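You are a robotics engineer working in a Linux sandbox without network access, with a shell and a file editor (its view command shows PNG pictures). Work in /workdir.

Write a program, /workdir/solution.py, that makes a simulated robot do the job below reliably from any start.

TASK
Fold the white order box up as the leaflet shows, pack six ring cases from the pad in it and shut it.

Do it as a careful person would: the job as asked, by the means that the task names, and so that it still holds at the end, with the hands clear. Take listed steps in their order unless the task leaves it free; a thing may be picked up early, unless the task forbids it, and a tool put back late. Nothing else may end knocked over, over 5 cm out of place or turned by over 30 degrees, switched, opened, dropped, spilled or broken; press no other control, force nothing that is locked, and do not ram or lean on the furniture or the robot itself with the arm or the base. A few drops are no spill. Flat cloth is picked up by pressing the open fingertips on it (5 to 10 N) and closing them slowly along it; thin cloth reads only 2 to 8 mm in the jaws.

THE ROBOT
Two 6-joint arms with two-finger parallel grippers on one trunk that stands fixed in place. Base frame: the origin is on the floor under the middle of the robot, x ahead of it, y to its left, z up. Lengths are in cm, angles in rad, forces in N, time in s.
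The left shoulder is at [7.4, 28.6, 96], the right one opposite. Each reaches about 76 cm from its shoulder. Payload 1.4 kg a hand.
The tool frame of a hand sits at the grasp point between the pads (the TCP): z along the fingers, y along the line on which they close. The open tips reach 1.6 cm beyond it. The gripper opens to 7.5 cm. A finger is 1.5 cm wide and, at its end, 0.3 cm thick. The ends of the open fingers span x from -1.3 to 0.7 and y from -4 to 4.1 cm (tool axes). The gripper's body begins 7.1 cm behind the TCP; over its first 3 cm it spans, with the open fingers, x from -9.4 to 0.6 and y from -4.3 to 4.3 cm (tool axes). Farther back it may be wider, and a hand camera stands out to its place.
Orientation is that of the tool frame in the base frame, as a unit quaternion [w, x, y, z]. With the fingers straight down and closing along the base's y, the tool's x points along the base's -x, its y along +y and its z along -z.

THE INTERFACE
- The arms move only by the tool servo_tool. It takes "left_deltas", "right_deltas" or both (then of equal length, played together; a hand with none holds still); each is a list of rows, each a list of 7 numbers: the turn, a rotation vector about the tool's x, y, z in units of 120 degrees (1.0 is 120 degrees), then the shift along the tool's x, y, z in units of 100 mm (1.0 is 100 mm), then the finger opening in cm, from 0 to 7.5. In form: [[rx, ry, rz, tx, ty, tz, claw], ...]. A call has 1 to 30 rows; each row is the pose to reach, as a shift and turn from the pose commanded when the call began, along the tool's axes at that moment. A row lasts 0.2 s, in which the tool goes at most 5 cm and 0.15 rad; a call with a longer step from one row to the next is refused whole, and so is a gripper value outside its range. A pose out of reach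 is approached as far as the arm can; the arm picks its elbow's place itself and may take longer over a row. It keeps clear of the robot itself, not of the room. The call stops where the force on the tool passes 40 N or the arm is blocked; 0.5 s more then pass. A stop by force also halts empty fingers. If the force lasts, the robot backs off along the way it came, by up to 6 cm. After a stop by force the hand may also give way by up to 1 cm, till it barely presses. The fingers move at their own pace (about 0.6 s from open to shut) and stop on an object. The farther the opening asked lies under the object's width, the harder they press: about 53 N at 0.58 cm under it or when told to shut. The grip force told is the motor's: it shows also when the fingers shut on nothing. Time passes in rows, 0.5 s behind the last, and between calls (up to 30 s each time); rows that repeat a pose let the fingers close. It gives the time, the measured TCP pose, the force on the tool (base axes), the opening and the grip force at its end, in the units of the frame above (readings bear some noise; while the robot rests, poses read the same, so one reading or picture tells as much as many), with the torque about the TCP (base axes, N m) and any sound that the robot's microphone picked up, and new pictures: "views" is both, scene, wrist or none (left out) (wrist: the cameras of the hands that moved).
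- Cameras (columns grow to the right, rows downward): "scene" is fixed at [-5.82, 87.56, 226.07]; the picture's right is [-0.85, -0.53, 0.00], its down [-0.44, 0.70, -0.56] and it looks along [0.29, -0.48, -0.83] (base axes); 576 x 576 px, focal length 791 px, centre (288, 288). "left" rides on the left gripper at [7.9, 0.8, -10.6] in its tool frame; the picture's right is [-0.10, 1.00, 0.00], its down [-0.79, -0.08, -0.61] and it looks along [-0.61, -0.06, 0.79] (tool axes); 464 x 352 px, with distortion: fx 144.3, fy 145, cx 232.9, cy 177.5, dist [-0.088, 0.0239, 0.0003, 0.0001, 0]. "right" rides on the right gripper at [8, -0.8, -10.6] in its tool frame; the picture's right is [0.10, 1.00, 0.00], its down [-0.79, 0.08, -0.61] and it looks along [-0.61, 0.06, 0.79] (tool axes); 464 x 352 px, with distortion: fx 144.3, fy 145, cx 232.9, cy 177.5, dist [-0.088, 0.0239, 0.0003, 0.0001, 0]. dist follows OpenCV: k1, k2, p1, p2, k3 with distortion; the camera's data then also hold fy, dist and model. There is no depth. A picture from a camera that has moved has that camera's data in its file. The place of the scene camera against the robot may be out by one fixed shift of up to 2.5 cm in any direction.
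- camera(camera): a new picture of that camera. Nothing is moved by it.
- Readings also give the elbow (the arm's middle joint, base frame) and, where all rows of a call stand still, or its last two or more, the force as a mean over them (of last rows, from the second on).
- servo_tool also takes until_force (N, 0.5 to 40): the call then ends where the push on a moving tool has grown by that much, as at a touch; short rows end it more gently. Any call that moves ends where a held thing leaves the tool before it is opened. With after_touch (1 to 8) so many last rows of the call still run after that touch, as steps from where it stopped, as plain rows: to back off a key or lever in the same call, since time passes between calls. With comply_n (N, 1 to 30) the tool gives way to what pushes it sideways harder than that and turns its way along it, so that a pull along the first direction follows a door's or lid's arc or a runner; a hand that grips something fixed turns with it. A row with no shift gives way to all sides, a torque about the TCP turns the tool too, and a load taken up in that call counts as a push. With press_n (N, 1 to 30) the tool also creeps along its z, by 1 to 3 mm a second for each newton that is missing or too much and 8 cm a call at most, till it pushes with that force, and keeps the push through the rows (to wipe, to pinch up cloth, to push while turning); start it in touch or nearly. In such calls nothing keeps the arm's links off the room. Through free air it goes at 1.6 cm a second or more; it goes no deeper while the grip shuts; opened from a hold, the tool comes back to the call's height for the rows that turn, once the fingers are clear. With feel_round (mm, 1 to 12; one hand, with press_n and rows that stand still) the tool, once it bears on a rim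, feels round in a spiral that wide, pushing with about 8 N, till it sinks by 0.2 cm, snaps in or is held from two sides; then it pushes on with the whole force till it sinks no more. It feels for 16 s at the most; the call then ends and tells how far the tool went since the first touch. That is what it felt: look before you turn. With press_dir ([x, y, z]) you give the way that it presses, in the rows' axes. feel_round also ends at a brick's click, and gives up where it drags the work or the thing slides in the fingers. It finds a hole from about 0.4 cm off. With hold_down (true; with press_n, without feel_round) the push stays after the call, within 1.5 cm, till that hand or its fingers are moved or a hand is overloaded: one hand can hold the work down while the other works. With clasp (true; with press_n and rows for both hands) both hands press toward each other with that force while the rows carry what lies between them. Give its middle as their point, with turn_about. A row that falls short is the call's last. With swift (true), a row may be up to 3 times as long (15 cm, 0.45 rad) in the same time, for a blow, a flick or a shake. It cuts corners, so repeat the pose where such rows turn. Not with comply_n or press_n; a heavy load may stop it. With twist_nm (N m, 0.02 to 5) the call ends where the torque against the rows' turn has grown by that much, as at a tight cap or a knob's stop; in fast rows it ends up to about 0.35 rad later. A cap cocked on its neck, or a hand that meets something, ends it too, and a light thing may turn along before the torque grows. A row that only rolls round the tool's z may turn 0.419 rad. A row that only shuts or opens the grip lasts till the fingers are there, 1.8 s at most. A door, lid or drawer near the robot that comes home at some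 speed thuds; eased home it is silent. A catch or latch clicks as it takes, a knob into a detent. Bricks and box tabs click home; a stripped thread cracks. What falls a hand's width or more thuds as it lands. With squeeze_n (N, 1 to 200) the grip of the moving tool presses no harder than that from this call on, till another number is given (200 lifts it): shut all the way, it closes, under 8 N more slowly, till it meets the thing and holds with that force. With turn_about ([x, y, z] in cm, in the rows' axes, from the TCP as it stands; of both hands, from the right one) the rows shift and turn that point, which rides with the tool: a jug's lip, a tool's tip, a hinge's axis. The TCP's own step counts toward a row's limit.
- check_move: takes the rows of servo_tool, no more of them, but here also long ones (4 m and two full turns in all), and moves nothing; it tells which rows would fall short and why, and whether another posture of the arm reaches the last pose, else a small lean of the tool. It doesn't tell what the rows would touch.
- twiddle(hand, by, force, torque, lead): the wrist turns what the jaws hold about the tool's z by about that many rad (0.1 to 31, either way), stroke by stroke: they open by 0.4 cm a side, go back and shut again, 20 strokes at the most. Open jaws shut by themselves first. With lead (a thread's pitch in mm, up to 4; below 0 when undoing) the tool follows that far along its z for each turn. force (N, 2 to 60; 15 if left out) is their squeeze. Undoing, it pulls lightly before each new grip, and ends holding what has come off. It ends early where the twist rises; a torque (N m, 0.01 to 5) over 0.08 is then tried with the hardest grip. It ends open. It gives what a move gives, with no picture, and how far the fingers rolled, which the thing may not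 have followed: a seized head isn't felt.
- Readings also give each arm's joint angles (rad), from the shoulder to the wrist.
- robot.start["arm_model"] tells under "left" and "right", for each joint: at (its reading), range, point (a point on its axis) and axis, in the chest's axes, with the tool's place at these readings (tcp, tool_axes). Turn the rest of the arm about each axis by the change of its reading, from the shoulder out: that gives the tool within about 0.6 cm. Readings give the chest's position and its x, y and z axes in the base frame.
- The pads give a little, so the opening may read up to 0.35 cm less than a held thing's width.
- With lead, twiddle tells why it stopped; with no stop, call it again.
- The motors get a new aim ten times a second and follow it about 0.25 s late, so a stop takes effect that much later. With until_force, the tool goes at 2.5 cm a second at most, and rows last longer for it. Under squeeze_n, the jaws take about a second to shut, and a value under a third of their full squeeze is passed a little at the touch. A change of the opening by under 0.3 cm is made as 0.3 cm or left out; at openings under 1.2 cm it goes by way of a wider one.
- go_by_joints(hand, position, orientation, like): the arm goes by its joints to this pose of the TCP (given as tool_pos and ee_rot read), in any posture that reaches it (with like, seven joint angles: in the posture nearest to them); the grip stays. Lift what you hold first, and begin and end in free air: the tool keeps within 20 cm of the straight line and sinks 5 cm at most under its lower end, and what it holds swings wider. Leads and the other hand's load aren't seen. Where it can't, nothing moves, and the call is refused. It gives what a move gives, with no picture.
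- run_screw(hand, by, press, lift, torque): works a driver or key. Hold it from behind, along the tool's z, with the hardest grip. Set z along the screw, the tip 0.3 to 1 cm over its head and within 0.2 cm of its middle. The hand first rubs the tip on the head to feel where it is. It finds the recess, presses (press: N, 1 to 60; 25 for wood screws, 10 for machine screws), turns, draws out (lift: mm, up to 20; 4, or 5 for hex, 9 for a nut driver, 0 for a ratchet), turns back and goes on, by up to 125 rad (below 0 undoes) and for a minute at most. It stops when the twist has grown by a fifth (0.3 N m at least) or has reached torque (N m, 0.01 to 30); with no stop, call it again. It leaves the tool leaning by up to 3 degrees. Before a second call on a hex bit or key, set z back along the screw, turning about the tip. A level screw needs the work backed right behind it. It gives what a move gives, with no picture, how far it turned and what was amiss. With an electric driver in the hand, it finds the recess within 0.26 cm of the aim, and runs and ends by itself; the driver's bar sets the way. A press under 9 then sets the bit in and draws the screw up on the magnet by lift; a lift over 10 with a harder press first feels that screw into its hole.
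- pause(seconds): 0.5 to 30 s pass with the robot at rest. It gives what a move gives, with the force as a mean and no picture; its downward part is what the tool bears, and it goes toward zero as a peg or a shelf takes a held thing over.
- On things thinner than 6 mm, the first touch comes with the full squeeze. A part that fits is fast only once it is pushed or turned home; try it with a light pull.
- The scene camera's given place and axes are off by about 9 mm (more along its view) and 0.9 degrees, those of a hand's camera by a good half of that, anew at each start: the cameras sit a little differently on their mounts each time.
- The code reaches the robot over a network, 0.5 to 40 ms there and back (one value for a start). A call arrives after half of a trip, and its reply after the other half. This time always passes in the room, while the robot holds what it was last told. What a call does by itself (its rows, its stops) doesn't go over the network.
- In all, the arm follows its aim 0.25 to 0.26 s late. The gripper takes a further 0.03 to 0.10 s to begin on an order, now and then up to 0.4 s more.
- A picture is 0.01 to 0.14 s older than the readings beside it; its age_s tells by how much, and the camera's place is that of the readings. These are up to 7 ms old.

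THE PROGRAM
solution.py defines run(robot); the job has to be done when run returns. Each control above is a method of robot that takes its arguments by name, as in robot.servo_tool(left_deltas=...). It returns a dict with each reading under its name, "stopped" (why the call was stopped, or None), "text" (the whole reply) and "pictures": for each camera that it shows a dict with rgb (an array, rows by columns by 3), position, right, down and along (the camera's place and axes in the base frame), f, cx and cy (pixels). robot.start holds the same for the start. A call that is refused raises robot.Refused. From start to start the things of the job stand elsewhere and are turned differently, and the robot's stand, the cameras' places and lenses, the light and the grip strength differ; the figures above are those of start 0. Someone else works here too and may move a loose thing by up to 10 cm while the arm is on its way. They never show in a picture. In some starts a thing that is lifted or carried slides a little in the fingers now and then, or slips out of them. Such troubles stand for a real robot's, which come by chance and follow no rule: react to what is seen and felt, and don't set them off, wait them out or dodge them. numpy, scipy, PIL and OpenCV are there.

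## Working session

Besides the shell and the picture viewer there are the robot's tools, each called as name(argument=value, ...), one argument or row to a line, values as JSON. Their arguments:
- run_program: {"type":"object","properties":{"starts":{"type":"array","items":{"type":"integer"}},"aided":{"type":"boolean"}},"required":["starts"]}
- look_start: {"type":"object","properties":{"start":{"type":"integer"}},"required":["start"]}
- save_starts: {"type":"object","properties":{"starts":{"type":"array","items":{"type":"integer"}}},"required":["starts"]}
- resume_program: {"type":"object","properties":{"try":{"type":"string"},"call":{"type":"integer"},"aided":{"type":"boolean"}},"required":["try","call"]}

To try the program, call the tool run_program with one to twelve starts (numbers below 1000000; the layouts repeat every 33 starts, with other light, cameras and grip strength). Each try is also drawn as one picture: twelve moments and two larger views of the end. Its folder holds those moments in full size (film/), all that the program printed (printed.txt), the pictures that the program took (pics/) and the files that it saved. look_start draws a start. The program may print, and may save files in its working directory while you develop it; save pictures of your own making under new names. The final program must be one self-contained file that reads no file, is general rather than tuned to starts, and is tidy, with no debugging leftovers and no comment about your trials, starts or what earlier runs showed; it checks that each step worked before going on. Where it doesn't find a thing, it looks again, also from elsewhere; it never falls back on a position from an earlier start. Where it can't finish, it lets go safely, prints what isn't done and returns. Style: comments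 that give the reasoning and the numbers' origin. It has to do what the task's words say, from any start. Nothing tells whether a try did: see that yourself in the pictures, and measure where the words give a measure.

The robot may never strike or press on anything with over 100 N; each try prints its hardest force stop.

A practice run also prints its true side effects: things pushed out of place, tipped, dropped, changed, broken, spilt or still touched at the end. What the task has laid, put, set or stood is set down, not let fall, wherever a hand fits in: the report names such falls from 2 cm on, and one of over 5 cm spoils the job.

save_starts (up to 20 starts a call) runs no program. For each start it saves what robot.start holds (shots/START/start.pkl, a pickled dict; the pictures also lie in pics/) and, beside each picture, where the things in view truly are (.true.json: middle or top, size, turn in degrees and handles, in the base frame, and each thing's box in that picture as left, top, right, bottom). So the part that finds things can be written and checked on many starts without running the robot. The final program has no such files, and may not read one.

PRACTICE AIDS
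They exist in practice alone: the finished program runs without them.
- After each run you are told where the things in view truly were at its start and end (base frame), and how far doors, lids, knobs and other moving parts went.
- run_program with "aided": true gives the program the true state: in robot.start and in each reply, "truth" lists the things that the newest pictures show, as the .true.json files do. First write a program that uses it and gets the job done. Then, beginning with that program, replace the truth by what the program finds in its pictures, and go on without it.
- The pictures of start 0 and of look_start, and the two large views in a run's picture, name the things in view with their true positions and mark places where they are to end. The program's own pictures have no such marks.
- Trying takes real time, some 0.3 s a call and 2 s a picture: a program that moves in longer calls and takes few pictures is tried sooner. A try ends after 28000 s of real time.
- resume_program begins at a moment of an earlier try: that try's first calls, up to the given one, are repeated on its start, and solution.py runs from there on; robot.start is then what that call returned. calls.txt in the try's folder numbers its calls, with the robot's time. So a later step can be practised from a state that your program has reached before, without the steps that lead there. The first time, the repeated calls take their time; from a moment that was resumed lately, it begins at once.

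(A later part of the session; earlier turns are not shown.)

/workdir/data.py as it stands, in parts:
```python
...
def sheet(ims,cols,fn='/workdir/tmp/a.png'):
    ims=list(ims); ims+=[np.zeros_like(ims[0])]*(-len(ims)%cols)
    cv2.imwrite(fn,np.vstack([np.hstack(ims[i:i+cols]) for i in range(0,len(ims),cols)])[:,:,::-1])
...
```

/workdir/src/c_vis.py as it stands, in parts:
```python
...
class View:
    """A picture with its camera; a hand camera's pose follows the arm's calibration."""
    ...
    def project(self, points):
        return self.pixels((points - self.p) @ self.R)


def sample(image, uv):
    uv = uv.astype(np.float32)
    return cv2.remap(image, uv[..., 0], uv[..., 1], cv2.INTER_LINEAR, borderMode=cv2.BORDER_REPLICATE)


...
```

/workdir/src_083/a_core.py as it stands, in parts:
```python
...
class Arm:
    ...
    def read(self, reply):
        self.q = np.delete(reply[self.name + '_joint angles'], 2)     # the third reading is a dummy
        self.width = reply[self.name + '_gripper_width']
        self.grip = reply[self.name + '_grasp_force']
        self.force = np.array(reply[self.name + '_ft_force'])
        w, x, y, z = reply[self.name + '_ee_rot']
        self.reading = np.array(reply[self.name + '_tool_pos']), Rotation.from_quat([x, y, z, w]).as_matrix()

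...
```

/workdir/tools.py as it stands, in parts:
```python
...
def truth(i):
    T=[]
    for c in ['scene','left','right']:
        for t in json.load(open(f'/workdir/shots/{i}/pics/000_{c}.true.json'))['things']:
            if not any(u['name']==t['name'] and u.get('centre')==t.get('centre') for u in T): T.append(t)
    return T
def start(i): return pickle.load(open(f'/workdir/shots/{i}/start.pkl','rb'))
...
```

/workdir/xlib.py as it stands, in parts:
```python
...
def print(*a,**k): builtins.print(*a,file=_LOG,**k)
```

```bash
cd /workdir && cat src/g_lid.py src/h_pack.py dev.py mock.py lib.py data.py mk.sh
```

```text
# ----------------------------------------------------------------------------------------------- lid

def roll_onto(rig, arm, box, wing):
    """Start a flat wing: take the lid by its flap and roll the whole box over onto the wing, which stays on the table."""
    s = np.sign(LEVEL_CREASES[wing][0][0])
    pivot = box.at(s * WING_X, 22)

    def rolled(c, angle):
        tip, R = arm.tip(c.pose(0, c.width - 2.8, 0, 0))
        roll = turn(s * np.radians(angle) * box.axes[:, 1])
        return arm.aim(pivot + roll @ (tip - pivot), roll @ R, 0, -min(6, angle / 2) * UP, box.at(s * 12, 25))

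    def most(c):
        if min(map(arm.slack, (c.hover(), c.pose(0, 1, 0, 0)))) < 0.05:
            return -1
        return next((a - 5 for a in range(5, 56, 5) if arm.slack(rolled(c, a)) < 0.05), 55)

    # The broad side of the fingers points away from the other wing, which may be standing already.
    c = max((Crease(arm, box, 'lid flap', flip, -s * 3, slant) for slant in (0, 10, -10, 20, -20, 30, -30, 37, -37) for flip in (1, -1)),
            key=most)
    log('roll', c.flip, c.slant, most(c))
    rig.fly(arm, c.hover())
    height = clamp(rig, c, 2.8)
    way = [rolled(c, angle) for angle in np.linspace(0, most(c), 10)]
    trace(rig, c, way + [way[-1]] * 6 + way[::-1], 4)
    unclamp(rig, c, height)


def flatten_flap(rig, arm, box):
    """Press the standing flap right down on the lid. It then rests past square, and so finds its way into the box."""
    c = best_crease(arm, box, 'lid flap')

    def at(angle, force):
        return c.pose(3 * cos(angle) + 0.45 * sin(angle), 0.15 + 3 * sin(angle) - 0.2 * cos(angle),
                      np.interp(angle, [90, 180], [-20, -5]), 0, MIDDLE, -force * cos(angle), inward=force * sin(angle))

    rig.fly(arm, c.pose(3, 9, -20, 0))
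    way = [at(angle, np.interp(angle, [c.angle, 155, 180], [0, 6, 9])) for angle in np.linspace(c.angle - 30, 180, 14)]
    trace(rig, c, [c.pose(3, 4, -20, 0)] + way + [at(180, 14)] * 12 + way[::-2], 4)
    rig.fly(arm, c.pose(3, 9, -20, 0))


def start_lid(rig, arm, box):
    """Take the lid by its flap and lift its end off the table.

    On the way down the hand keeps its lean: a crease has friction, and the flap has to be left from the bent-in side.
    """
    c = best_crease(arm, box, 'lid flap')
    rig.fly(arm, c.hover())
    height, most = clamp(rig, c, 2), c.most_lean(58)

    def at(angle, lean, gap=0.0, out=0.0):
        R, t = box.folded({'back wall': 0.7 * angle, 'lid': 0.3 * angle}).panel_poses()['lid']
        hinge = R @ [0, FLAP_Y, CARD / 2] + t - c.origin
        r = height + out
        return c.pose(hinge @ c.out - r * sin(lean), hinge[2] + r * cos(lean), lean, gap, OUTER, -angle / 60)

    way = [w for w in (at(angle, angle) for angle in np.linspace(0, most, 10)) if arm.slack(w) > 0.02]
    log('  steps', len(way), most)
    trace(rig, c, way + [way[-1]] * 6 + [at(angle, angle) for angle in (40, 30, 22, 18, 18)], 4)
    rig.fly(arm, at(18, 10, 1.5), at(18, 0, 2.5, 1), at(18, 0, 4, 2), at(18, 0, 4, 4), c.pose(1, 14, 0, 4), c.pose(5, 14, 0, 0))


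def on_lid(arm, box, back, lid, d, lean=45, push=0.0, off=0.0, gap=0.0):
    """Waypoint with the shut fingers on the lid's outside, d from its crease, for these angles of the creases."""
    R = hand_axes(box, -22, lean, 0)
    tip, _, normal = touch_from_behind(box.folded({'back wall': back, 'lid': lid}), 'lid', (0, LID_Y + d), R)
    rear = R[:, 1] * np.sign(R[:, 1] @ box.axes[:, 1])
    return arm.aim(tip - off * normal + gap / 2 * rear, R, gap, push * normal, tip)


def behind_lid(arm, box, Y, z, lean):
    return arm.aim(box.at(0, Y, z), hand_axes(box, -22, lean, 0), 0)


def stand_lid(rig, arm, box):
    """Get under the lid's end and swing it upright."""
    back, lid = box.angles['back wall'], box.angles['lid']
    below = on_lid(arm, box, back, lid, 13, off=0.7)
    _, Y, z = box.local(arm.tip(below)[0])
    z = max(z, 0.7)
    rig.fly(arm, behind_lid(arm, box, Y + 6, max(z + 3, 12), 25))
    way = [behind_lid(arm, box, Y + 4.5, z + 0.5, 45), behind_lid(arm, box, Y, z, 45)]
    way += [on_lid(arm, box, b, l, 13, push=0.8) for b, l in np.linspace([back, lid], [max(back, 58), max(lid, 20)], 8)[1:]]
    trace2(rig, arm, box, way + [on_lid(arm, box, b, l, d, push=push) for b, l, d, push in
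                                 ((66, 22, 11.5, 1), (75, 22, 10, 1.2), (84, 22, 8, 1.5))], 3)


def raise_back(rig, arm, box):
    """Crease the back wall by pushing it against the ears. Lid and wall then rest nearly upright."""
    stand_lid(rig, arm, box)
    way = [on_lid(arm, box, 90, l, d, push=push) for l, d, push in ((25, 6, 2), (25, 4, 2.5), *[(25, 3, 3.5)] * 8)]
    trace2(rig, arm, box, way, 3)
    rig.fly(arm, *[behind_lid(arm, box, *place) for place in ((10, 7, 45), (15, 7, 45), (20, 7, 45), (26, 10, 35), (29, 16, 20))])


def shut_lid(rig, box):
    """Push the lid over at its middle, which keeps the back wall up, and tuck the flap in with the other hand."""
    left, right = rig.arms
    flap = box.angles['lid flap']

    def lower(*steps):
        trace2(rig, left, box, [on_lid(left, box, 90, lid, d, np.interp(lid, [30, 84], [42, 20]), push, gap=gap) for lid, d, push, gap in steps], 1)

    def tucking(R):
        def on_flap(lid, angle, r, off=0.0):
            tip, _, normal = touch_from_behind(box.folded({'back wall': 90, 'lid': lid, 'lid flap': angle}), 'lid flap', (-2, FLAP_Y + r), R)
            return right.aim(tip - off * normal, R, 0, (angle - flap) / 18 * normal)

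        spot, push = box.at(-2, FRONT_Y + 0.2, 5.2), 0.15 * box.axes[:, 1] - UP
        return ([right.aim(spot + z * UP, R, 0) for z in (8, 3, 1.5, 0.8, 0.3)] + [right.aim(spot, R, 0, f * push) for f in (0, 4, 8, 12, 15)] +
                [right.aim(spot, R, 0, f * push) for f in (8, 2)] +
                [right.aim(box.at(-2, Y, z), R, 0) for Y, z in ((-9, 5.6), (-12, 7), (-12, 10.5))] +
                [on_flap(66, flap, 3, 1.2)] + [on_flap(66, a, 3) for a in np.linspace(flap, 118, 5)] + [on_flap(71, 116, 3), on_flap(76, 116, 2.3)] +
                [right.aim(box.at(-2, Y, z), R, 0) for Y, z in ((-9, 6.5), (-13, 10))])

    way = first_clear(rig, right, (tucking(hand_axes(box, x, -40, plate)) for x in (0, -10, -20, -30) for plate in (0, -30)))
    rig.fly(right, way[0])
    rig.move(right, *way[1:10])
    stand_lid(rig, left, box)
    lower((30, 8.5, 1.8, 0), (40, 9, 1.9, 0), (48, 9, 2, 0), (56, 9, 2, 0), (62, 9, 2, 0), (65, 9, 2, 0))
    trace2(rig, right, box, way[10:16], 3)
    trace2(rig, right, box, way[16:21], 1)
    lower((70, 9, 2.5, 0))
    trace2(rig, right, box, way[21:22], 1)
    lower((75, 9, 3, 0))
    trace2(rig, right, box, way[22:23], 1)
    lower((81, 9, 4, 0))
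    rig.fly(right, *way[23:])
    lower((86, 9, 4, 0), (90, 9, 5, 0), (90, 9, 8, 0), (90, 9, 10, 0))


# ------------------------------------------------------------------------------------------- packing

CASE, CASE_HEIGHT, PAD = 4.0, 2.6, 0.6
# Two rows of three. The fingers go beside the rows, where there are 2.2 cm; the farthest places are filled first.
PLACES = [(X, Y) for Y in (3.3, -2.9) for X in (5, 0, -5)]


def case_grip(arm, centre, yaw, slant, opening, rise=0.0, press=0.0):
    """Waypoint with the fingers on two faces of a case, slanting back toward the robot."""
    R = yawed(yaw) @ turn([0, -np.radians(slant), 0]) @ DOWN
    return arm.aim(centre + 0.3 * R[:, 2] + rise * UP, R, opening, -press * UP)


def grip_slack(arm, centre, yaw, slant):
    return min(arm.slack(case_grip(arm, centre, yaw, slant, 5, rise)) for rise in (0, 8))


def pack_case(rig, arm, box, centre, yaw, place):
    """Move one case from the pad to its place in the box. True if it was still held when it was set down."""
    goal = box.at(*place, CARD + CASE_HEIGHT / 2)
    yaw = (yaw + 45) % 90 - 45
    # Slanted by 20 degrees or more the fingers are narrow enough on both sides to clear the side walls.
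    options = [(y, slant) for slant in (20, 25, 30, 35, 40) for y in (yaw, yaw - 90 * np.sign(yaw))
               if min(grip_slack(arm, centre, y, slant), grip_slack(arm, goal, box.yaw, slant)) > 0.03]
    if not options:
        raise OutOfReach('a ring case or its place is out of reach')
    yaw, slant = options[0]
    log('pack', centre, yaw, slant, place)
    rig.fly(arm, case_grip(arm, centre, yaw, slant, 6.2, 8))
    rig.move(arm, *[case_grip(arm, centre, yaw, slant, 6.2, rise) for rise in (4, 2, 0.7, 0, 0)],
             *[case_grip(arm, centre, yaw, slant, CASE - 0.3)] * 3)
    log('  grip', arm.width, arm.grip, arm.tip()[0] - centre)
    rig.move(arm, *[case_grip(arm, centre, yaw, slant, CASE - 0.3, rise) for rise in (1, 4, 7)],
             *[case_grip(arm, goal, box.yaw, slant, CASE - 0.3, rise) for rise in (7.5, 6, 6)])
    log('  over', arm.width, arm.grip, box.local(arm.tip()[0]))
    rig.move(arm, *[case_grip(arm, goal, box.yaw, slant, CASE - 0.3, rise) for rise in (4, 2, 0.8, 0.3)],
             *[case_grip(arm, goal, box.yaw, slant, CASE - 0.3, 0, 2)] * 2)
    held = arm.grip > 5
    log('  down', arm.width, arm.grip, box.local(arm.tip()[0]), arm.force)
    rig.fly(arm, *[case_grip(arm, goal, box.yaw, slant, CASE + 0.7, rise) for rise in (0, 0, 1, 3, 5, 8)])
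    return held


# ---- dev hooks
import pickle, os, glob
np.set_printoptions(precision=2, suppress=True, linewidth=200)
_LOG = open('log.txt', 'w', buffering=1)
def log(*a): print(*[round(float(v), 2) if isinstance(v, (float, np.floating)) else v for v in a], file=_LOG)
def true_box(rig, box=None, reply=None):
    box = box or Box(0, 0, 0)
    for t in (reply or rig.reply).get('truth', []):
        n = t['name']
        if n == 'white order box':
            box.x, box.y, box.yaw = *t['centre'][:2], t['yaw']
        elif n.startswith('white order box ') and 'now' in t:
            box.angles[n[16:]] = t['now']
    return box
def brief(box): return ' '.join('%s=%.0f' % (''.join(w[0] for w in n.split()), a) for n, a in box.angles.items() if abs(a) > 1.5)
def show(rig, box, tag=''):
    names = [t['name'][16:] for t in rig.reply.get('truth', [])]
    miss = [''.join(w[0] for w in n.split()) for n in PANELS if n not in names and n != 'floor']
    log(tag, 't', rig.reply['t'], 'box', box.x, box.y, box.yaw, brief(box), '?' + ','.join(miss) if miss else '')
def sync(rig, box, tag=''):
    true_box(rig, box); show(rig, box, tag)
DATA = []
def dev_look(rig, box, arm, tag=''):
    r = rig.robot.camera(camera=arm.name); pic = r['pictures'][arm.name]
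    true_box(rig, box); rig.reply = {**rig.reply, 'truth': r['truth']}; true_box(rig, box)
    DATA.append((tag, arm.name, {k: v for k, v in rig.reply.items() if k not in ('text', 'pictures')}, pic, dict(box.angles), (box.x, box.y, box.yaw)))
    pickle.dump(DATA, open('data.pkl', 'wb'))
    show(rig, box, tag)
DEV_EDGES = {(51.7,14.9):35,(43.7,18.3):20,(48.9,20.7):30,(53.7,19.2):30,(47.7,14.3):30,(42.0,21.0):25,(43.8,23.0):20,(41.9,16.0):30,(38.3,5.5):25,(41.2,10.5):25,(49.3,23.0):35,(46.7,11.7):30,(51.4,8.5):30,(49.3,8.0):25,(47.5,34.2):30,(47.4,26.8):30,(43.8,14.2):30,(51.0,13.5):30,(46.9,17.0):30,(38.9,27.6):20,(44.5,17.7):30,(45.3,12.1):30,(36.9,17.6):20,(42.6,5.2):25,(32.6,19.7):20,(41.2,8.0):25,(45.1,12.9):25,(48.9,23.2):35,(47.5,6.0):30,(50.3,25.1):35,(46.6,16.0):30,(40.8,15.2):25,(39.9,22.5):25}
def dev_pad(reply):
    C = np.array([t['centre'][:2] for t in reply['truth'] if t['name'] == 'ring case'])
    m = C.mean(0); v = np.linalg.svd(C - m)[2]
    return np.array([m + a * 12.5 * v[0] + b * 7.8 * v[1] for a, b in ((1, 1), (1, -1), (-1, -1), (-1, 1))])
def state_key(rig):
    return '%.2f_%.2f' % tuple(rig.robot.start['pictures']['scene']['position'][:2])
def save_state(rig, **more):
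    pickle.dump((state_key(rig), [(a.offsets, a.shift, a.mount) for a in rig.arms], more), open('state.pkl', 'wb'))
def load_state(rig, run=None):
    for f in ['/workdir/runs/%s/state.pkl' % run] if run else sorted(glob.glob('/workdir/runs/*/state.pkl'))[::-1]:
        try: k, arms, *more = pickle.load(open(f, 'rb'))
        except Exception: continue
        if run or k == state_key(rig):
            for a, v in zip(rig.arms, arms): a.offsets, a.shift, a.mount = v
            log('state from', f)
            return more[0] if more else {}
    log('no state')
TRACE = [False]
def trace2(rig, arm, box, way, n=1, c=None, **k):
    for i in range(0, len(way), n if TRACE[0] else len(way)):
        ok = rig.move(arm, *way[i:i + (n if TRACE[0] else len(way))], **k)
        if TRACE[0] or not ok:
            b = true_box(rig, Box(box.x, box.y, box.yaw, box.angles))
            ch = Box(0, 0, 0, {k: v for k, v in b.angles.items() if abs(v - box.angles[k]) > 1.5})
            log('    ', (np.array(c.now()) if c else box.local(arm.tip()[0])).round(1), 'w', arm.width, 'g', arm.grip, 'F', arm.force.round(0), brief(ch), 'mv', (b.at(0, 0) - box.at(0, 0))[:2].round(1), b.yaw - box.yaw, 'CLICK' * ('click' in rig.reply['text']))
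        if not ok: return False
    return True
def trace(rig, c, way, n=1, **k): return trace2(rig, c.arm, c.box, way, n, c, **k)
def dev_resume(rig, box, run):
    more = load_state(rig, run)
    for arm in rig.arms: arm.lost = True; rig.fly(arm, arm.sent)
    sync(rig, box, 'resume')
    return more
def pad_limit(pad, x, half=15.5, room=4):
    P = np.concatenate([np.linspace(a, b, 30) for a, b in zip(pad, np.roll(pad, -1, 0))])
    P = P[abs(P[:, 0] - x) < half]
    return P[:, 1].max() + 18.85 + room if len(P) else -99
def overview(rig, box, arm):
    """one picture of the whole blank, so that the truth lists all panels"""
    rig.fly(arm, survey_poses(arm, box, 1)[0]); dev_look(rig, box, arm, 'overview')
def raise_panel(rig, box, name):
    arm = rig.left
    for attempt in range(6):
        c = best_crease(arm, box, name); rig.fly(arm, c.hover()); dev_look(rig, box, arm, name)
        if c.angle > 40: return
        lift(rig, c) if c.angle < 5 else unclamp(rig, c, clamp(rig, c))
def move_box(rig, box, x, y, yaw=0):
    arm = rig.left
    for attempt in range(6):
        if abs(box.x - x) < 1.2 and abs(box.y - y) < 1.2 and abs(wrapped(box.yaw - yaw)) < 4: return
        cs = [best_crease(arm, box, n) for n in ('left side', 'right side')]
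        c = max(cs, key=lambda c: (c.most_lean() > 20 or (c.angle > 5 and c.most_lean() >= 0), c.origin[0] > 28, c.angle))
        rig.fly(arm, c.hover())
        dev_look(rig, box, arm, 'move by %s to %.1f %.1f' % (c.name, x, y))
        if c.angle < 18: lift(rig, c)
        else: carry(rig, c, x, y, yaw)
        sync(rig, box, 'moved')
def why(rig):
    return ' | '.join(l for l in rig.reply['text'].split('\n') if 'stopped' in l or 'reach' in l)[:260]
def fold_level(rig, box, name, goal, tries=2):
    arm = rig.left; tilted = 0
    for attempt in range(7):
        c = best_crease(arm, box, name); rig.fly(arm, c.hover()); dev_look(rig, box, arm, '%s %d %d lean %d' % (name, c.flip, c.along, c.most_lean(58)))
        if c.angle > goal or tilted == tries: return
        if c.angle < 18: lift(rig, c)
        else: overbend(rig, c); tilted += 1
def stand_side(rig, box, name):
    arm = rig.left; c = best_crease(arm, box, name); c.along = 0; rig.fly(arm, c.hover()); dev_look(rig, box, arm, name)
    h = clamp(rig, c, 2); box.angles[name] = 85; unclamp(rig, c, h); dev_look(rig, box, arm, name)
def scene_look(rig, box, tag=''):
    r = rig.robot.camera(camera='scene'); rig.reply = {**rig.reply, 'truth': r['truth']}; true_box(rig, box); show(rig, box, tag)
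"""kinematic mock: python3 mock.py START -> catches python errors"""
import sys, os, copy, numpy as np, importlib.util
sys.path.insert(0,'/workdir')
import tools
from scipy.spatial.transform import Rotation as Rot
os.makedirs('/workdir/tmp/mock',exist_ok=True); os.chdir('/workdir/tmp/mock')
spec=importlib.util.spec_from_file_location('sol','/workdir/solution.py'); S=importlib.util.module_from_spec(spec); spec.loader.exec_module(S)
class Refused(Exception): pass
class Robot:
    Refused=Refused
    def __init__(s,i):
        s.start=tools.start(i); s.start['truth']=tools.truth(i); s.r=dict(s.start); s.arm={h:S.Arm(h,s.start) for h in('left','right')}
        
        if 'POSE' in os.environ:
            x,y,yaw,side=map(float,os.environ['POSE'].split(','))
            for t in s.start['truth']:
                if t['name']=='white order box': t['centre'][:2]=x,y; t['yaw']=yaw
                if t['name'].endswith(' side'): t['now']=side
        s.r['stopped']=None; s.r['text']=''; s.calls=0
    def servo_tool(s,**k):
        s.calls+=1; n=0
        for h in('left','right'):
            if h+'_deltas' in k:
                a=s.arm[h]; p0,R0,_=a.forward(a.q); rows=np.array(k[h+'_deltas']); assert 1<=len(rows)<=30 and np.isfinite(rows).all(); n=len(rows)
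                pl,Rl=p0,R0
                for r in rows:
                    p=p0+R0@r[3:6]*10; R=R0@S.turn(r[:3]*np.radians(120))
                    assert np.linalg.norm(p-pl)<=5 and np.linalg.norm(S.turn_of(Rl.T@R))<=.15,'step'
                    pl,Rl=p,R
                a.q=a.inverse(p,R); s.r[h+'_joint angles']=list(np.insert(a.q,2,0)); s.r[h+'_tool_pos']=list(p); q=Rot.from_matrix(R).as_quat(); s.r[h+'_ee_rot']=[q[3],*q[:3]]; s.r[h+'_gripper_width']=r[6]
        s.r['t']=round(s.r['t']+n*.2+.5,1)
        return dict(s.r)
    def camera(s,camera): return {k:s.r[k] for k in('pictures','truth','text','stopped')}
    def go_by_joints(s,hand,position,orientation,like):
        a=s.arm[hand]; a.q=np.delete(like,2); s.r[hand+'_joint angles']=list(like); return dict(s.r)
    def check_move(s,**k):
        import coll
        for h in('left','right'):
            if h+'_deltas' in k:
                a=s.arm[h]; o='left' if h=='right' else 'right'; p0,R0,_=a.forward(a.q)
                for r in np.array(k[h+'_deltas']):
                    q=a.inverse(p0+R0@r[3:6]*10,R0@S.turn(r[:3]*np.radians(120)))
                    g,b=coll.gap(a,np.r_[q,r[6]],s.arm[o],np.r_[s.arm[o].q,s.r[o+'_gripper_width']])
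                    if g<0 or b<0:
                        if 'V' in os.environ: print('short',h,round(g,1),round(b,1))
                        return {**s.r,'text':'would fall short'}
        return dict(s.r)
    def pause(s,seconds): return dict(s.r)
for i in map(int,sys.argv[1:]):
    R=Robot(i); S.run(R); print(i,'calls',R.calls,'t',R.r['t'])
import sys, importlib.util, glob, os, numpy as np
sys.path.insert(0,'/workdir')
import tools
src=''.join(open(f).read() for f in sorted(glob.glob('/workdir/src/[a-y]_*.py')))
exec(src)
def log(*a): print(*a)
class FakeRobot:
    def __init__(s,i=0): s.start=tools.start(i)
# offline access to the pictures with truth
exec(open('/workdir/lib.py').read())
import pickle
def load_run(run):
    D=pickle.load(open(f'/workdir/runs/{run}/data.pkl','rb')); st=int(run.split('start')[1])
    rig=Rig(FakeRobot(st))
    fs=[f'/workdir/runs/{run}/state.pkl']+sorted(glob.glob(f'/workdir/runs/*_start{st}/state.pkl'))[::-1]
    if st==11: fs=['/workdir/runs/064_start11/state.pkl']
    f=next(f for f in fs if os.path.exists(f))
    for a,v in zip(rig.arms,pickle.load(open(f,'rb'))[1]): a.offsets,a.shift,a.mount=v
    out=[]
    for tag,name,reply,pic,angles,pose in D:
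        arm=rig.left if name=='left' else rig.right
        arm.read(reply); v=View(pic,arm); v.width=arm.width
        seen={t['name'][16:] for t in reply.get('truth',[])}
        out.append((tag,v,Box(*pose,angles),seen))
    return out
def draw(v,box,scale=2,colour=(255,0,0)):
    im=cv2.resize(v.rgb,None,fx=scale,fy=scale,interpolation=cv2.INTER_CUBIC)
    if box is not None:
      for n,(R,t) in box.panel_poses().items():
        o=PANELS[n][3]; P=np.concatenate([np.linspace(a,b,8) for a,b in zip(o,np.roll(o,-1,0))])
        P=np.c_[P,np.full(len(P),CARD/2)]@R.T+t
        ok=((P-v.p)@v.R)[:,2]>1
        for u in (v.project(P[ok])+0.5)*scale: cv2.circle(im,(int(u[0]),int(u[1])),1,colour,-1)
    return im
def sheet(ims,cols,fn='/workdir/tmp/a.png'):
    ims=list(ims); ims+=[np.zeros_like(ims[0])]*(-len(ims)%cols)
    cv2.imwrite(fn,np.vstack([np.hstack(ims[i:i+cols]) for i in range(0,len(ims),cols)])[:,:,::-1])
def draw_fit(c,box,scale=3,crop=None):
    v=c.view; im=cv2.resize(v.rgb,None,fx=scale,fy=scale,interpolation=cv2.INTER_CUBIC)
    P,l,w,_=c.expected(box,PANELS); uv=v.project(P); e=c.at(uv,l)
    for u,ee,ll in zip((uv+0.5)*scale,e,l):
        col=(0,200,0) if ee>0.2 else (255,0,0) if ee<-0.05 else (0,0,255)
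        cv2.circle(im,(int(u[0]),int(u[1])),2,col,-1)
    if crop: im=im[crop[1]*scale:crop[3]*scale,crop[0]*scale:crop[2]*scale]
    return im
#!/bin/bash
# dev build: library + dev hooks + experiment
cat src/[a-y]_*.py dev.py $1 > solution.py; python3 -m py_compile solution.py
```

```bash
cd /workdir && cat exp28.py exp29.py exp30.py exp34.py; cat t40.py; cat coll.py
```

```text
def run(robot):
    rig = Rig(robot); box = true_box(rig); L, R = rig.left, rig.right
    edge = EDGES.get((box.x, box.y), 30); pad = dev_pad(robot.start)
    if load_state(rig) is None: survey(rig, box, np.array([box.x, box.y, box.yaw]))
    save_state(rig, edge=edge, pad=pad)
    park(rig, R)
    x = max(41, edge + 8); y = max(14, pad_limit(pad, x))
    move_box(rig, box, x, y)
    fold_level(rig, box, 'left side', 80)
    fold_level(rig, box, 'right side', 80)
    move_box(rig, box, x, y)
    fold_level(rig, box, 'inner wall', 12)
    park(rig, L)
    with hold_floor(rig, R, box):
        for name in ('left back ear', 'right back ear'):
            fold_ear(rig, L, box, name); dev_look(rig, box, L, name)
        park(rig, L)
    park(rig, R)
    with hold_floor(rig, L, box):
        for name in ('left front ear', 'right front ear'):
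            fold_ear(rig, R, box, name); dev_look(rig, box, R, name)
        park(rig, R)
    for name in ('right side', 'left side'): stand_side(rig, box, name)
    with hold_floor(rig, L, box):
        raise_front(rig, R, box); dev_look(rig, box, R, 'raised')
        c = roll_front(rig, R, box); log('pinch', c.now(), R.width, R.grip)
    log('clicked', press_tabs(rig, L, c)); let_go_front(rig, c); dev_look(rig, box, R, 'front')
    park(rig, R)
    TRACE[0] = True
    for name in ('right lid wing', 'left lid wing', 'lid flap'):
        fold_level(rig, box, name, 92); TRACE[0] = False
    with hold_front(rig, R, box):
        start_lid(rig, L, box); dev_look(rig, box, L, 'started')
        TRACE[0] = True
        raise_back(rig, L, box); dev_look(rig, box, L, 'back up')
        shut_lid(rig, L, box); dev_look(rig, box, R, 'shut')
    park(rig, R)
    tip, Rm = L.tip(); rig.fly(L, L.aim(tip, Rm, 0), L.aim(tip + 12 * UP, Rm, 0)); dev_look(rig, box, L, 'end')
    park(rig, L)

def run(robot):
    rig = Rig(robot); box = Box(39.2, 14.8, 1, {n: 90 for n in PANELS if 'ear' in n or 'side' in n or n in ('front wall', 'wall top', 'inner wall')}); L, R = rig.left, rig.right
    dev_resume(rig, box, '064_start11')
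    tip, Rm = R.tip(); rig.fly(R, R.aim(tip * [1, 1, 0] + 86 * UP, Rm, 3)); park(rig, R)
    move_box(rig, box, 42.5, 14)
    fold_level(rig, box, 'lid flap', 80)
    TRACE[0] = True
    for name in ('right lid wing', 'left lid wing'):
        roll_onto(rig, L, box, name); dev_look(rig, box, L, 'rolled')
    TRACE[0] = False
    for name in ('right lid wing', 'left lid wing'):
        fold_level(rig, box, name, 85)
    TRACE[0] = True
    with hold_floor(rig, R, box, 2):
        flatten_flap(rig, L, box); dev_look(rig, box, L, 'flat')
        start_lid(rig, L, box); dev_look(rig, box, L, 'started'); scene_look(rig, box)
        raise_back(rig, L, box); dev_look(rig, box, L, 'back up'); scene_look(rig, box)
    with hold_front(rig, R, box):
        shut_lid(rig, L, box); dev_look(rig, box, R, 'shut'); scene_look(rig, box)
    park(rig, R)
    tip, Rm = L.tip(); rig.fly(L, L.aim(tip, Rm, 0), L.aim(tip * [1, 1, 0] + 92 * UP, Rm, 0)); dev_look(rig, box, L, 'end')
    park(rig, L)

def run(robot):
    rig = Rig(robot); box = Box(42.9, 13, -1, {n: 90 for n in PANELS if 'ear' in n or 'side' in n or 'wing' in n or n in ('front wall', 'wall top', 'inner wall', 'lid flap')}); L, R = rig.left, rig.right
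    dev_resume(rig, box, '064_start11')
    TRACE[0] = True
    with hold_floor(rig, R, box, 2):
        TRACE[0] = False
        flatten_flap(rig, L, box); dev_look(rig, box, L, 'flat')
    park(rig, R)
    move_box(rig, box, 41, 4); park(rig, L)
    with hold_floor(rig, R, box, 2):
        TRACE[0] = True
        start_lid(rig, L, box); dev_look(rig, box, L, 'started'); scene_look(rig, box)
        if box.angles['lid'] < 3: box.angles['lid'] = 6
        TRACE[0] = False
        raise_back(rig, L, box); dev_look(rig, box, L, 'back up'); scene_look(rig, box)
    cases = [([47.0, -24.7], -17), ([44.4, -32.8], -22), ([49.6, -16.6], -14), ([42.0, -14.2], -21), ([36.8, -30.4], -15), ([39.4, -22.3], -13)]
    for (xy, yaw), place in zip(cases, PLACES):
        log(pack_case(rig, R, box, np.r_[xy, 76.9], yaw, place))
    dev_look(rig, box, R, 'packed')
    log([box.local(np.array(t['centre'])).round(1).tolist() + [t['yaw']] for t in rig.reply['truth'] if t['name'] == 'ring case'])
    TRACE[0] = True
    with hold_front(rig, R, box):
        log('holder', box.local(R.tip()[0]))
        shut_lid(rig, L, box); log('holder', box.local(R.tip()[0])); dev_look(rig, box, R, 'shut'); scene_look(rig, box)
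    park(rig, R)
    tip, Rm = L.tip(); rig.fly(L, L.aim(tip, Rm, 0), L.aim(tip * [1, 1, 0] + 92 * UP, Rm, 0)); dev_look(rig, box, L, 'end')
    park(rig, L); rig.robot.pause(seconds=10); scene_look(rig, box)

def run(robot):
    rig = Rig(robot); box = Box(41.0, 5.2, 1, {n: 90 for n in PANELS if 'ear' in n or 'side' in n or 'wing' in n or n in ('front wall', 'wall top', 'inner wall', 'lid flap')}); L, R = rig.left, rig.right
    box.angles |= {'lid flap': 58}
    dev_resume(rig, box, '064_start11')
    with hold_floor(rig, R, box, 2):
        start_lid(rig, L, box); dev_look(rig, box, L, 'started'); scene_look(rig, box)
        if box.angles['lid'] < 3: box.angles['lid'] = 6
        raise_back(rig, L, box); dev_look(rig, box, L, 'back up'); scene_look(rig, box)
    if box.angles['back wall'] < 30: return
    TRACE[0] = True
    shut_lid(rig, box); dev_look(rig, box, R, 'shut'); scene_look(rig, box)
    park(rig, R)
    tip, Rm = L.tip(); trace2(rig, L, box, [L.aim(tip + z * UP, Rm, 0) for z in (0, 0.5, 1, 1.5, 2, 3, 4, 6)]); rig.fly(L, L.aim(tip * [1, 1, 0] + 92 * UP, Rm, 0)); dev_look(rig, box, L, 'end')
    rig.robot.pause(seconds=20); scene_look(rig, box)
exec(open('/workdir/data.py').read())
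import time
rng=np.random.default_rng(0)
for run in sys.argv[1:]:
    for i,(tag,v,true,seen) in enumerate(load_run(run)):
        loose=[n for n in PANELS if n in tag and n!='lid']
        b=Box(true.x+rng.uniform(-2,2),true.y+rng.uniform(-2,2),true.yaw+rng.uniform(-5,5),dict(true.angles))
        for n in loose: b.angles[n]=45
        t=time.time(); c=[Clues(v)]; t1=time.time(); q=follow(b,c,loose); t2=time.time()
        print(run,i,tag[:22].ljust(22),'err %5.2f %5.2f %5.1f'%(b.x-true.x,b.y-true.y,b.yaw-true.yaw),'q %.2f %3d'%q,[(round(true.angles[n]),round(b.angles[n])) for n in loose],np.degrees(v.nudge[:3]).round(1),v.nudge[3:].round(2))
import numpy as np
X=np.load('/workdir/tmp/spheres.npy'); UP=np.array([0,0,1.])
def spheres(arm,w):
    q=w[:6]; p,Rm,_=arm.forward(q)
    az=arm.side*q[0]; out=np.array([np.cos(az),np.sin(az),0])
    link=lambda a: out*np.sin(a)+UP*np.cos(a)
    sh=arm.root+2*out; el=sh+arm.UPPER*link(q[1]); wr=el+arm.FORE*link(q[1]+q[2]-arm.BEND); ce=wr+7.4*link(q[1]+q[2]+q[3])
    P=[];r=[]
    for s in X[:-3].reshape(-1,4): P.append(p+Rm@s[:3]); r.append(s[3])
    for sg in (1,-1): P.append(p+Rm[:,1]*(sg*w[6]/2)+Rm[:,2]*0.5); r.append(X[-3])
    P.append(p+Rm@[8,0,-10.6]); r.append(2.0)
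    for a in (0,.5,1): P.append(ce+(wr-ce)*a); r.append(X[-2])
    for a in (.2,.4,.6): P.append(wr+(el-wr)*a); r.append(X[-1])
    cam=p+Rm@[8,0,-10.6]
    body=min(cam[0]-19.5 if cam[2]<97 else 9,ce[0]-19 if ce[2]<100 else 9)
    return np.array(P),np.array(r),body
def gap(a,wa,b,wb):
    A,ra,ba=spheres(a,wa); B,rb,bb=spheres(b,wb)
    return (np.linalg.norm(A[:,None]-B[None],axis=2)-ra[:,None]-rb[None]).min(),ba
```

View /workdir/start0/pics/000_scene.png

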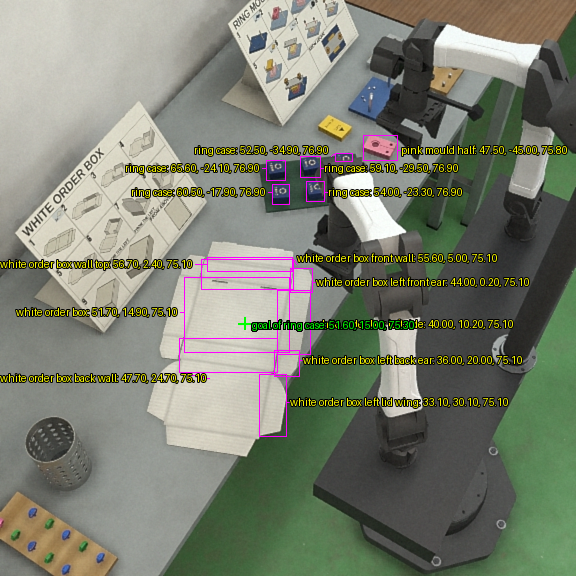

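```bash
cd /workdir && cat tools.py && ls shots/0 shots/0/pics && python3 -c "
import tools,json
for t in tools.truth(0): print(json.dumps(t)[:260])
" && cat vis.py | head -150
```

```text
import json,pickle,numpy as np,cv2
np.set_printoptions(precision=2, suppress=True, linewidth=200)
def truth(i):
    T=[]
    for c in ['scene','left','right']:
        for t in json.load(open(f'/workdir/shots/{i}/pics/000_{c}.true.json'))['things']:
            if not any(u['name']==t['name'] and u.get('centre')==t.get('centre') for u in T): T.append(t)
    return T
def start(i): return pickle.load(open(f'/workdir/shots/{i}/start.pkl','rb'))
def loadpic(path):
    d=json.load(open(path.replace('.png','.json')))
    d={k:(np.array(v) if isinstance(v,list) else v) for k,v in d.items()}
    d['rgb']=cv2.imread(path)[:,:,::-1].copy(); return d
def proj(pic,P):
    R=np.array([pic['right'],pic['down'],pic['along']]); q=(P-pic['position'])@R.T
    x=q[...,0]/q[...,2]; y=q[...,1]/q[...,2]
    if 'dist' in pic:
        k1,k2,p1,p2,k3=pic['dist']; r2=x*x+y*y; s=1+k1*r2+k2*r2**2+k3*r2**3
        x,y=x*s+2*p1*x*y+p2*(r2+2*x*x), y*s+p1*(r2+2*y*y)+2*p2*x*y
    return np.stack([pic['f']*x+pic['cx'],pic.get('fy',pic['f'])*y+pic['cy']],-1)
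shots/0:
pics
start.pkl

shots/0/pics:
000_left.json
000_left.png
000_left.true.json
000_right.json
000_right.png
000_right.true.json
000_scene.json
000_scene.png
000_scene.true.json
{"name": "white order box", "centre": [51.7, 14.9, 75.1], "size": [20.3, 16.3, 0.3], "yaw": 22.0, "tilt": 0, "foot_top_z": [75.0, 75.3], "box": [184, 277, 289, 352]}
{"name": "ring case", "centre": [52.5, -34.9, 76.9], "size": [4.0, 4.0, 2.6], "yaw": 126.0, "tilt": 0, "foot_top_z": [75.6, 78.2], "box": [335, 153, 352, 161]}
{"name": "white order box inside", "top": [51.6, 15.0, 75.3], "size": [17.6, 12.6], "yaw": 22.0}
{"name": "ring case", "centre": [59.1, -29.5, 76.9], "size": [4.0, 4.0, 2.6], "yaw": 134.0, "tilt": 0, "foot_top_z": [75.6, 78.2], "box": [300, 156, 320, 177]}
{"name": "ring case", "centre": [65.6, -24.1, 76.9], "size": [4.0, 4.0, 2.6], "yaw": 132.0, "tilt": 0, "foot_top_z": [75.6, 78.2], "box": [266, 160, 285, 180]}
{"name": "ring case", "centre": [60.5, -17.9, 76.9], "size": [4.0, 4.0, 2.6], "yaw": 125.0, "tilt": 0, "foot_top_z": [75.6, 78.2], "box": [272, 184, 289, 204]}
{"name": "ring case", "centre": [47.4, -28.7, 76.9], "size": [4.0, 4.0, 2.6], "yaw": 133.0, "tilt": 0, "foot_top_z": [75.6, 78.2]}
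{"name": "ring case", "centre": [54.0, -23.3, 76.9], "size": [4.0, 4.0, 2.6], "yaw": 130.0, "tilt": 0, "foot_top_z": [75.6, 78.2], "box": [306, 181, 324, 201]}
{"name": "white order box left side", "centre": [40.0, 10.2, 75.1], "moves": "turns", "axis": [-0.37, 0.93, 0.0], "pivot": [42.3, 11.1, 75.1], "now": 0.0, "shut_open": [90.0, 0.0], "box": [277, 290, 310, 354]}
{"name": "white order box left back ear", "centre": [36.0, 20.0, 75.1], "handles": [[36.2, 22.3, 75.1]], "moves": "turns", "axis": [0.93, 0.37, 0.0], "pivot": [37.0, 17.4, 75.1], "now": 0.0, "shut_open": [90.0, 0.0], "box": [274, 350, 299, 376]}
{"name": "white order box left front ear", "centre": [44.0, 0.2, 75.1], "handles": [[45.8, -1.5, 75.1]], "moves": "turns", "axis": [-0.93, -0.37, 0.0], "pivot": [42.8, 2.9, 75.1], "now": -0.0, "shut_open": [90.0, 0.0], "box": [290, 268, 312, 292]}
{"name": "white order box left lid wing", "centre": [33.1, 30.1, 75.1], "handles": [[31.3, 30.6, 75.1]], "moves": "turns", "axis": [-0.37, 0.93, 0.0], "pivot": [34.9, 30.5, 75.1], "now": 0.0, "shut_open": [90.0, 0.0], "box": [259, 374, 286, 436]}
{"name": "white order box front wall", "centre": [55.6, 5.0, 75.1], "moves": "turns", "axis": [-0.93, -0.37, 0.0], "pivot": [54.7, 7.3, 75.1], "now": -0.0, "shut_open": [90.0, 0.0], "box": [201, 259, 293, 289]}
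{"name": "white order box back wall", "centre": [47.7, 24.7, 75.1], "moves": "turns", "axis": [0.93, 0.37, 0.0], "pivot": [48.6, 22.5, 75.1], "now": -0.0, "shut_open": [90.0, 0.0], "box": [179, 338, 277, 372]}
{"name": "pink mould half", "centre": [47.5, -45.0, 75.8], "size": [4.8, 7.3, 1.6], "yaw": -84.0, "tilt": 0, "foot_top_z": [75.0, 76.6], "box": [363, 135, 397, 160]}
{"name": "white order box wall top", "centre": [56.7, 2.4, 75.1], "moves": "turns", "axis": [-0.93, -0.37, 0.0], "pivot": [56.6, 2.8, 75.1], "now": 0.0, "shut_open": [90.0, 0.0], "box": [207, 257, 292, 271]}
import numpy as np, cv2
from scipy.spatial.transform import Rotation as Rot
TH=0.3
def _mirror(pts): return [(-x,y) for x,y in pts][::-1]
def _sym(pts): return list(pts)+_mirror(pts)
PANELS={}
def _add(name,parent,pivot,axis,poly): PANELS[name]=(parent,np.array([*pivot,TH/2]),np.array([*axis,0.]),np.array(poly,float))
_add('base',None,(0,0),(1,0),_sym([(10.15,-8.16),(10.15,8.16)]))
_add('front','base',(0,-8.16),(-1,0),_sym([(10.3,-13.05),(10.3,-8.16)]))
_add('top','front',(0,-13.05),(-1,0),_sym([(9.9,-13.75),(9.9,-13.05)]))
_add('inner','top',(0,-13.75),(-1,0),_sym([(3.85,-18.55),(3.95,-18.85),(7.2,-18.85),(7.3,-18.55),(9.6,-18.55),(9.9,-13.75)]))
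_add('back','base',(0,8.16),(1,0),_sym([(10.2,8.16),(10.2,12.96)]))
_add('lid','back',(0,12.96),(1,0),_sym([(9.76,12.96),(9.76,28.35)]))
_add('flap','lid',(0,28.35),(1,0),_sym([(9.22,28.35),(8.1,32.35)]))
for _n,_s in (('R',1),('L',-1)):
    _m=(lambda p:p) if _s>0 else _mirror
    _add('side'+_n,'base',(10.15*_s,0),(0,-_s),_m([(10.15,-7.82),(15.08,-7.82),(15.08,7.82),(10.15,7.82)]))
    _add('earF'+_n,'side'+_n,(0,-7.82),(-1,0),_m([(10.55,-14.0),(13.95,-14.0),(14.9,-12.0),(14.9,-7.82),(10.55,-7.82)]))
    _add('earB'+_n,'side'+_n,(0,7.82),(1,0),_m([(10.55,7.82),(14.9,7.82),(14.9,11.4),(13.95,13.35),(10.55,13.35)]))
    _add('wing'+_n,'lid',(9.76*_s,0),(0,-_s),_m([(9.76,13.6),(11.2,14.2),(12.2,15.3),(13.9,18.2),(13.9,26.0),(9.76,27.6)]))
def panel_poses(ang):
    T={}
    for n,(par,piv,ax,_) in PANELS.items():
        if par is None: T[n]=(np.eye(3),np.zeros(3)); continue
        R=Rot.from_rotvec(ax*np.radians(ang.get(n,0.))).as_matrix(); Rp,tp=T[par]
        T[n]=(Rp@R,Rp@(piv-R@piv)+tp)
    return T
def cam_project(pic,q):
    z=np.maximum(q[...,2],1e-3); x=q[...,0]/z; y=q[...,1]/z
    if 'dist' in pic:
        k1,k2,p1,p2,_=pic['dist']; r2=np.minimum(x*x+y*y,9); s=1+k1*r2+k2*r2*r2
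        x,y=x*s+2*p1*x*y+p2*(r2+2*x*x), y*s+p1*(r2+2*y*y)+2*p2*x*y
    return np.stack([pic['f']*x+pic['cx'],pic.get('fy',pic['f'])*y+pic['cy']],-1)+PIXOFF
PIXOFF=-0.5
def cam_pose(pic):
    R=np.column_stack([pic['right'],pic['down'],pic['along']]); u,_,v=np.linalg.svd(R)
    return u@v,np.array(pic['position'],float)
def inside(poly,xy):
    x,y=xy[:,0:1],xy[:,1:2]; a=poly; b=np.roll(poly,-1,0)
    c=((a[:,1]>y)!=(b[:,1]>y))&(x<(b[:,0]-a[:,0])*(y-a[:,1])/(b[:,1]-a[:,1]+1e-12)+a[:,0])
    return c.sum(1)%2==1
def outline(step=0.5):
    P=[];D=[]
    for n,(_,_,_,poly) in PANELS.items():
        for a,b in zip(poly,np.roll(poly,-1,0)):
            L=np.linalg.norm(b-a); d=(b-a)/L; nr=np.array([d[1],-d[0]]); k=int(L/step)
            if k==0: continue
            p=a+d*((np.arange(k)+.5)/k*L)[:,None]
            ok=np.ones(k,bool)
            for m,(_,_,_,po) in PANELS.items():
                for o in(.1,.6,1.2): ok&=~inside(po,p+o*nr)
            P+=list(p[ok]); D+=[nr]*ok.sum()
    return np.array(P),np.array(D)
def sample(g,uv):
    uv=uv.astype(np.float32); return cv2.remap(g,uv[...,0],uv[...,1],cv2.INTER_LINEAR,borderMode=cv2.BORDER_REPLICATE)
def fit_flat(pic,Rc,pc,ranges=(14,10,6,4,3,2,2),dbg=None):
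    """camera pose (Rc,pc) in the box frame"""
    P,N=outline(); P=np.c_[P,np.full(len(P),TH)]; N=np.c_[N,np.zeros(len(N))]; Tn=np.cross(N,[0,0,1.])
    g=cv2.GaussianBlur(pic['rgb'].astype(np.float32)[:,:,[0,2]].mean(2),(0,0),0.7); H,W=g.shape
    hi=np.percentile(g,90)
    for rg in ranges:
        f=lambda R,p,X:cam_project(pic,(X-p)@R)
        Q=P.copy(); 
        uv=f(Rc,pc,Q); t=f(Rc,pc,Q+.05*Tn)-uv; t/=np.linalg.norm(t,axis=1)[:,None]+1e-9
        n=np.c_[t[:,1],-t[:,0]]; n*=np.sign(((f(Rc,pc,Q+.05*N)-uv)*n).sum(1))[:,None]
        s=np.arange(-rg-1.5,rg+1.6,.25); pr=sample(g,uv[:,None]+n[:,None]*s[None,:,None])
        gr=pr[:,:-4]-pr[:,4:]; sc=s[2:-2]; k=np.argmax(gr[:,4:-4],1)+4; i=np.arange(len(k))
        a,b,c=gr[i,k-1],gr[i,k],gr[i,k+1]; off=sc[k]+.25*np.clip(.5*(a-c)/(a-2*b+c-1e-6),-1,1)
        ok=(((Q-pc)@Rc)[:,2]>2)&(uv[:,0]>3)&(uv[:,0]<W-4)&(uv[:,1]>3)&(uv[:,1]<H-4)&(b>.04*hi)&(pr.min(1)>.3*hi)
        tgt=uv+n*off[:,None]; x=np.zeros(6)
        def res(x): return ((f(Rc@Rot.from_rotvec(x[:3]).as_matrix(),pc+x[3:],Q[ok])-tgt[ok])*n[ok]).sum(1)
        for it in range(5):
            r=res(x); J=np.column_stack([(res(x+e*1e-4)-r)/1e-4 for e in np.eye(6)])
            w=1/(1+(r/max(.4,rg*.25/(1+it)))**2); x-=np.linalg.solve(J.T@(J*w[:,None])+np.diag([100]*3+[.1]*3),J.T@(w*r))
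        r=res(x); Rc=Rc@Rot.from_rotvec(x[:3]).as_matrix(); pc=pc+x[3:]
    return Rc,pc,np.median(abs(r)),ok.sum(),(Q[ok],N[ok],r)
def draw(pic,Rc,pc,ang,s=2):
    im=cv2.resize(pic['rgb'][:,:,::-1],None,fx=s,fy=s,interpolation=cv2.INTER_CUBIC); T=panel_poses(ang)
    for n,(_,_,_,poly) in PANELS.items():
        for a,b in zip(poly,np.roll(poly,-1,0)):
            p=np.linspace(a,b,max(2,int(np.linalg.norm(b-a)*2))); q=((np.c_[p,np.full(len(p),TH)]@T[n][0].T+T[n][1])-pc)@Rc
            for u in cam_project(pic,q[q[:,2]>1]):
                if abs(u).max()<2000: cv2.circle(im,tuple(np.round((u+.5)*s-.5).astype(int)),1,(0,0,255),-1)
    return im
```

```bash
cd /workdir && cat > t41.py <<'EOF'
exec(open('/workdir/data.py').read())
ims=[]
for i in range(33):
    T=tools.truth(i); b=next(t for t in T if t['name']=='white order box')
    C=np.array([t['centre'][:2] for t in T if t['name']=='ring case'])
    pk=[t['centre'][:2] for t in T if t['name'].startswith('pink')]
    other={t['name'] for t in T if not t['name'].startswith('white order') and t['name']!='ring case'}
    print(i,b['centre'][:2],b['yaw'],'cases',len(C),C.mean(0).round(1),'x',C[:,0].min(),C[:,0].max(),'y',C[:,1].min(),C[:,1].max(),pk,other-{'pink mould half'})
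    v=View(tools.start(i)['pictures']['scene'])
    X,Y=np.meshgrid(np.arange(90,10,-0.4),np.arange(70,-55,-0.4),indexing='ij')
    im=sample(v.rgb,v.project(np.dstack([X,Y,np.full(X.shape,75.)])))
    cv2.putText(im,str(i),(3,14),0,0.5,(255,0,0),2)
    ims.append(im)
sheet(ims,5)
EOF
python3 t41.py
```

```text
0 [51.7, 14.9] 22.0 cases 6 [ 56.5 -26.4] x 47.4 65.6 y -34.9 -17.9 [[47.5, -45.0]] set()
1 [43.7, 18.3] -11.0 cases 6 [ 34.4 -14.6] x 26.9 41.9 y -23.9 -5.2 [[32.5, -35.0]] {'pad'}
2 [48.9, 20.7] 40.0 cases 6 [ 46.  -17.1] x 38.6 53.3 y -26.5 -7.7 [[42.5, -45.0]] {'pad'}
3 [53.7, 19.2] 19.0 cases 6 [ 50.6 -18. ] x 41.2 59.9 y -25.8 -10.2 [[42.5, -40.0]] {'spacer', 'mould clamp', 'fittings board', 'thumb nut'}
4 [47.7, 14.3] 18.0 cases 6 [ 48.1 -20.1] x 39.8 56.5 y -29.2 -10.9 [[42.5, -40.0]] {'pad'}
5 [42.0, 21.0] 7.0 cases 6 [ 50.7 -14. ] x 41.9 59.6 y -22.8 -5.2 [[37.5, -40.0]] {'pad', 'yellow mould half'}
6 [43.8, 23.0] -12.0 cases 6 [44.3 -6.2] x 35.3 53.3 y -11.6 -0.9 [[32.5, -30.0]] {'mould clamp', 'fittings board', 'thumb nut', 'spacer', 'locating pin'}
7 [41.9, 16.0] -8.0 cases 6 [ 48.1 -19. ] x 38.9 57.2 y -24.7 -13.4 [] set()
8 [38.3, 5.5] -14.0 cases 6 [ 39.4 -28.7] x 31.0 47.9 y -37.8 -19.6 [] {'pad'}
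9 [41.2, 10.5] -13.0 cases 6 [ 38.5 -24.6] x 33.7 43.3 y -33.4 -15.7 [[37.5, -45.0]] {'pad'}
10 [49.3, 23.0] 36.0 cases 6 [ 48. -14.] x 41.9 54.1 y -23.2 -4.7 [] set()
11 [46.7, 11.7] 11.0 cases 6 [ 43.2 -23.5] x 36.8 49.6 y -32.8 -14.2 [] {'pad'}
12 [51.4, 8.5] 10.0 cases 6 [ 53.2 -24. ] x 43.8 62.6 y -31.5 -16.6 [[42.5, -45.0]] set()
13 [49.3, 8.0] 1.0 cases 6 [ 51.9 -28. ] x 46.1 57.7 y -37.2 -18.8 [] {'pad'}
14 [47.5, 34.2] -14.0 cases 6 [49.6 -6.4] x 40.4 58.7 y -14.9 2.0 [[42.5, -35.0]] {'spacer', 'locating pin', 'mould clamp'}
15 [47.4, 26.8] 7.0 cases 6 [51.2 -9.5] x 42.7 59.7 y -18.6 -0.4 [] {'locating pin'}
16 [43.8, 14.2] -15.0 cases 6 [ 44.2 -19.4] x 39.0 49.5 y -28.4 -10.4 [[42.5, -40.0]] {'locating pin'}
17 [51.0, 13.5] -172.0 cases 6 [ 52.4 -33.6] x 43.6 61.1 y -38.3 -29.0 [[42.5, -50.0]] set()
18 [46.9, 17.0] 26.0 cases 6 [ 50.1 -23.3] x 41.1 59.2 y -31.9 -14.8 [[42.5, -45.0]] {'locating pin'}
19 [38.9, 27.6] -16.0 cases 6 [ 41.  -15.7] x 34.9 47.1 y -25.0 -6.5 [[32.5, -40.0]] {'pad', 'yellow mould half'}
20 [44.5, 17.7] -12.0 cases 6 [ 57.8 -13.7] x 49.1 66.5 y -22.7 -4.8 [[42.5, -40.0]] set()
21 [45.3, 12.1] 25.0 cases 6 [ 54.2 -23.5] x 45.5 62.9 y -28.0 -19.0 [] {'spacer', 'brass core', 'locating pin', 'thumb nut'}
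22 [36.9, 17.6] -1.0 cases 6 [ 40.2 -16.6] x 30.8 49.5 y -24.4 -8.8 [[32.5, -40.0]] {'pad'}
23 [42.6, 5.2] 20.0 cases 6 [ 52.  -26.3] x 45.8 58.1 y -35.6 -17.1 [] {'pad'}
24 [32.6, 19.7] 18.0 cases 6 [ 45.8 -15.4] x 40.2 51.3 y -24.5 -6.3 [] set()
25 [41.2, 8.0] 13.0 cases 6 [ 46.5 -21.6] x 37.8 55.2 y -26.0 -17.3 [[37.5, -45.0]] set()
26 [45.1, 12.9] -13.0 cases 6 [ 50.6 -17.3] x 41.2 59.9 y -23.7 -10.8 [] {'spacer', 'locating pin', 'thumb nut'}
27 [48.9, 23.2] -17.0 cases 6 [ 54.2 -16. ] x 45.3 63.1 y -24.8 -7.3 [] {'spacer', 'locating pin'}
28 [47.5, 6.0] 22.0 cases 6 [ 54.2 -24.4] x 45.7 62.8 y -28.6 -20.2 [[42.5, -40.0]] set()
29 [50.3, 25.1] 16.0 cases 6 [54.1 -7.7] x 44.7 63.5 y -14.9 -0.5 [] {'locating pin'}
30 [46.6, 16.0] 19.0 cases 6 [ 51.4 -25. ] x 42.8 60.1 y -34.0 -16.0 [[42.5, -45.0]] {'pad'}
31 [40.8, 15.2] 35.0 cases 6 [ 44.2 -15.6] x 35.0 53.5 y -21.7 -9.6 [[37.5, -35.0]] {'pad'}
32 [39.9, 22.5] 18.0 cases 6 [40.5 -6.5] x 31.1 49.9 y -13.4 0.5 [[37.5, -30.0]] {'pad'}
```

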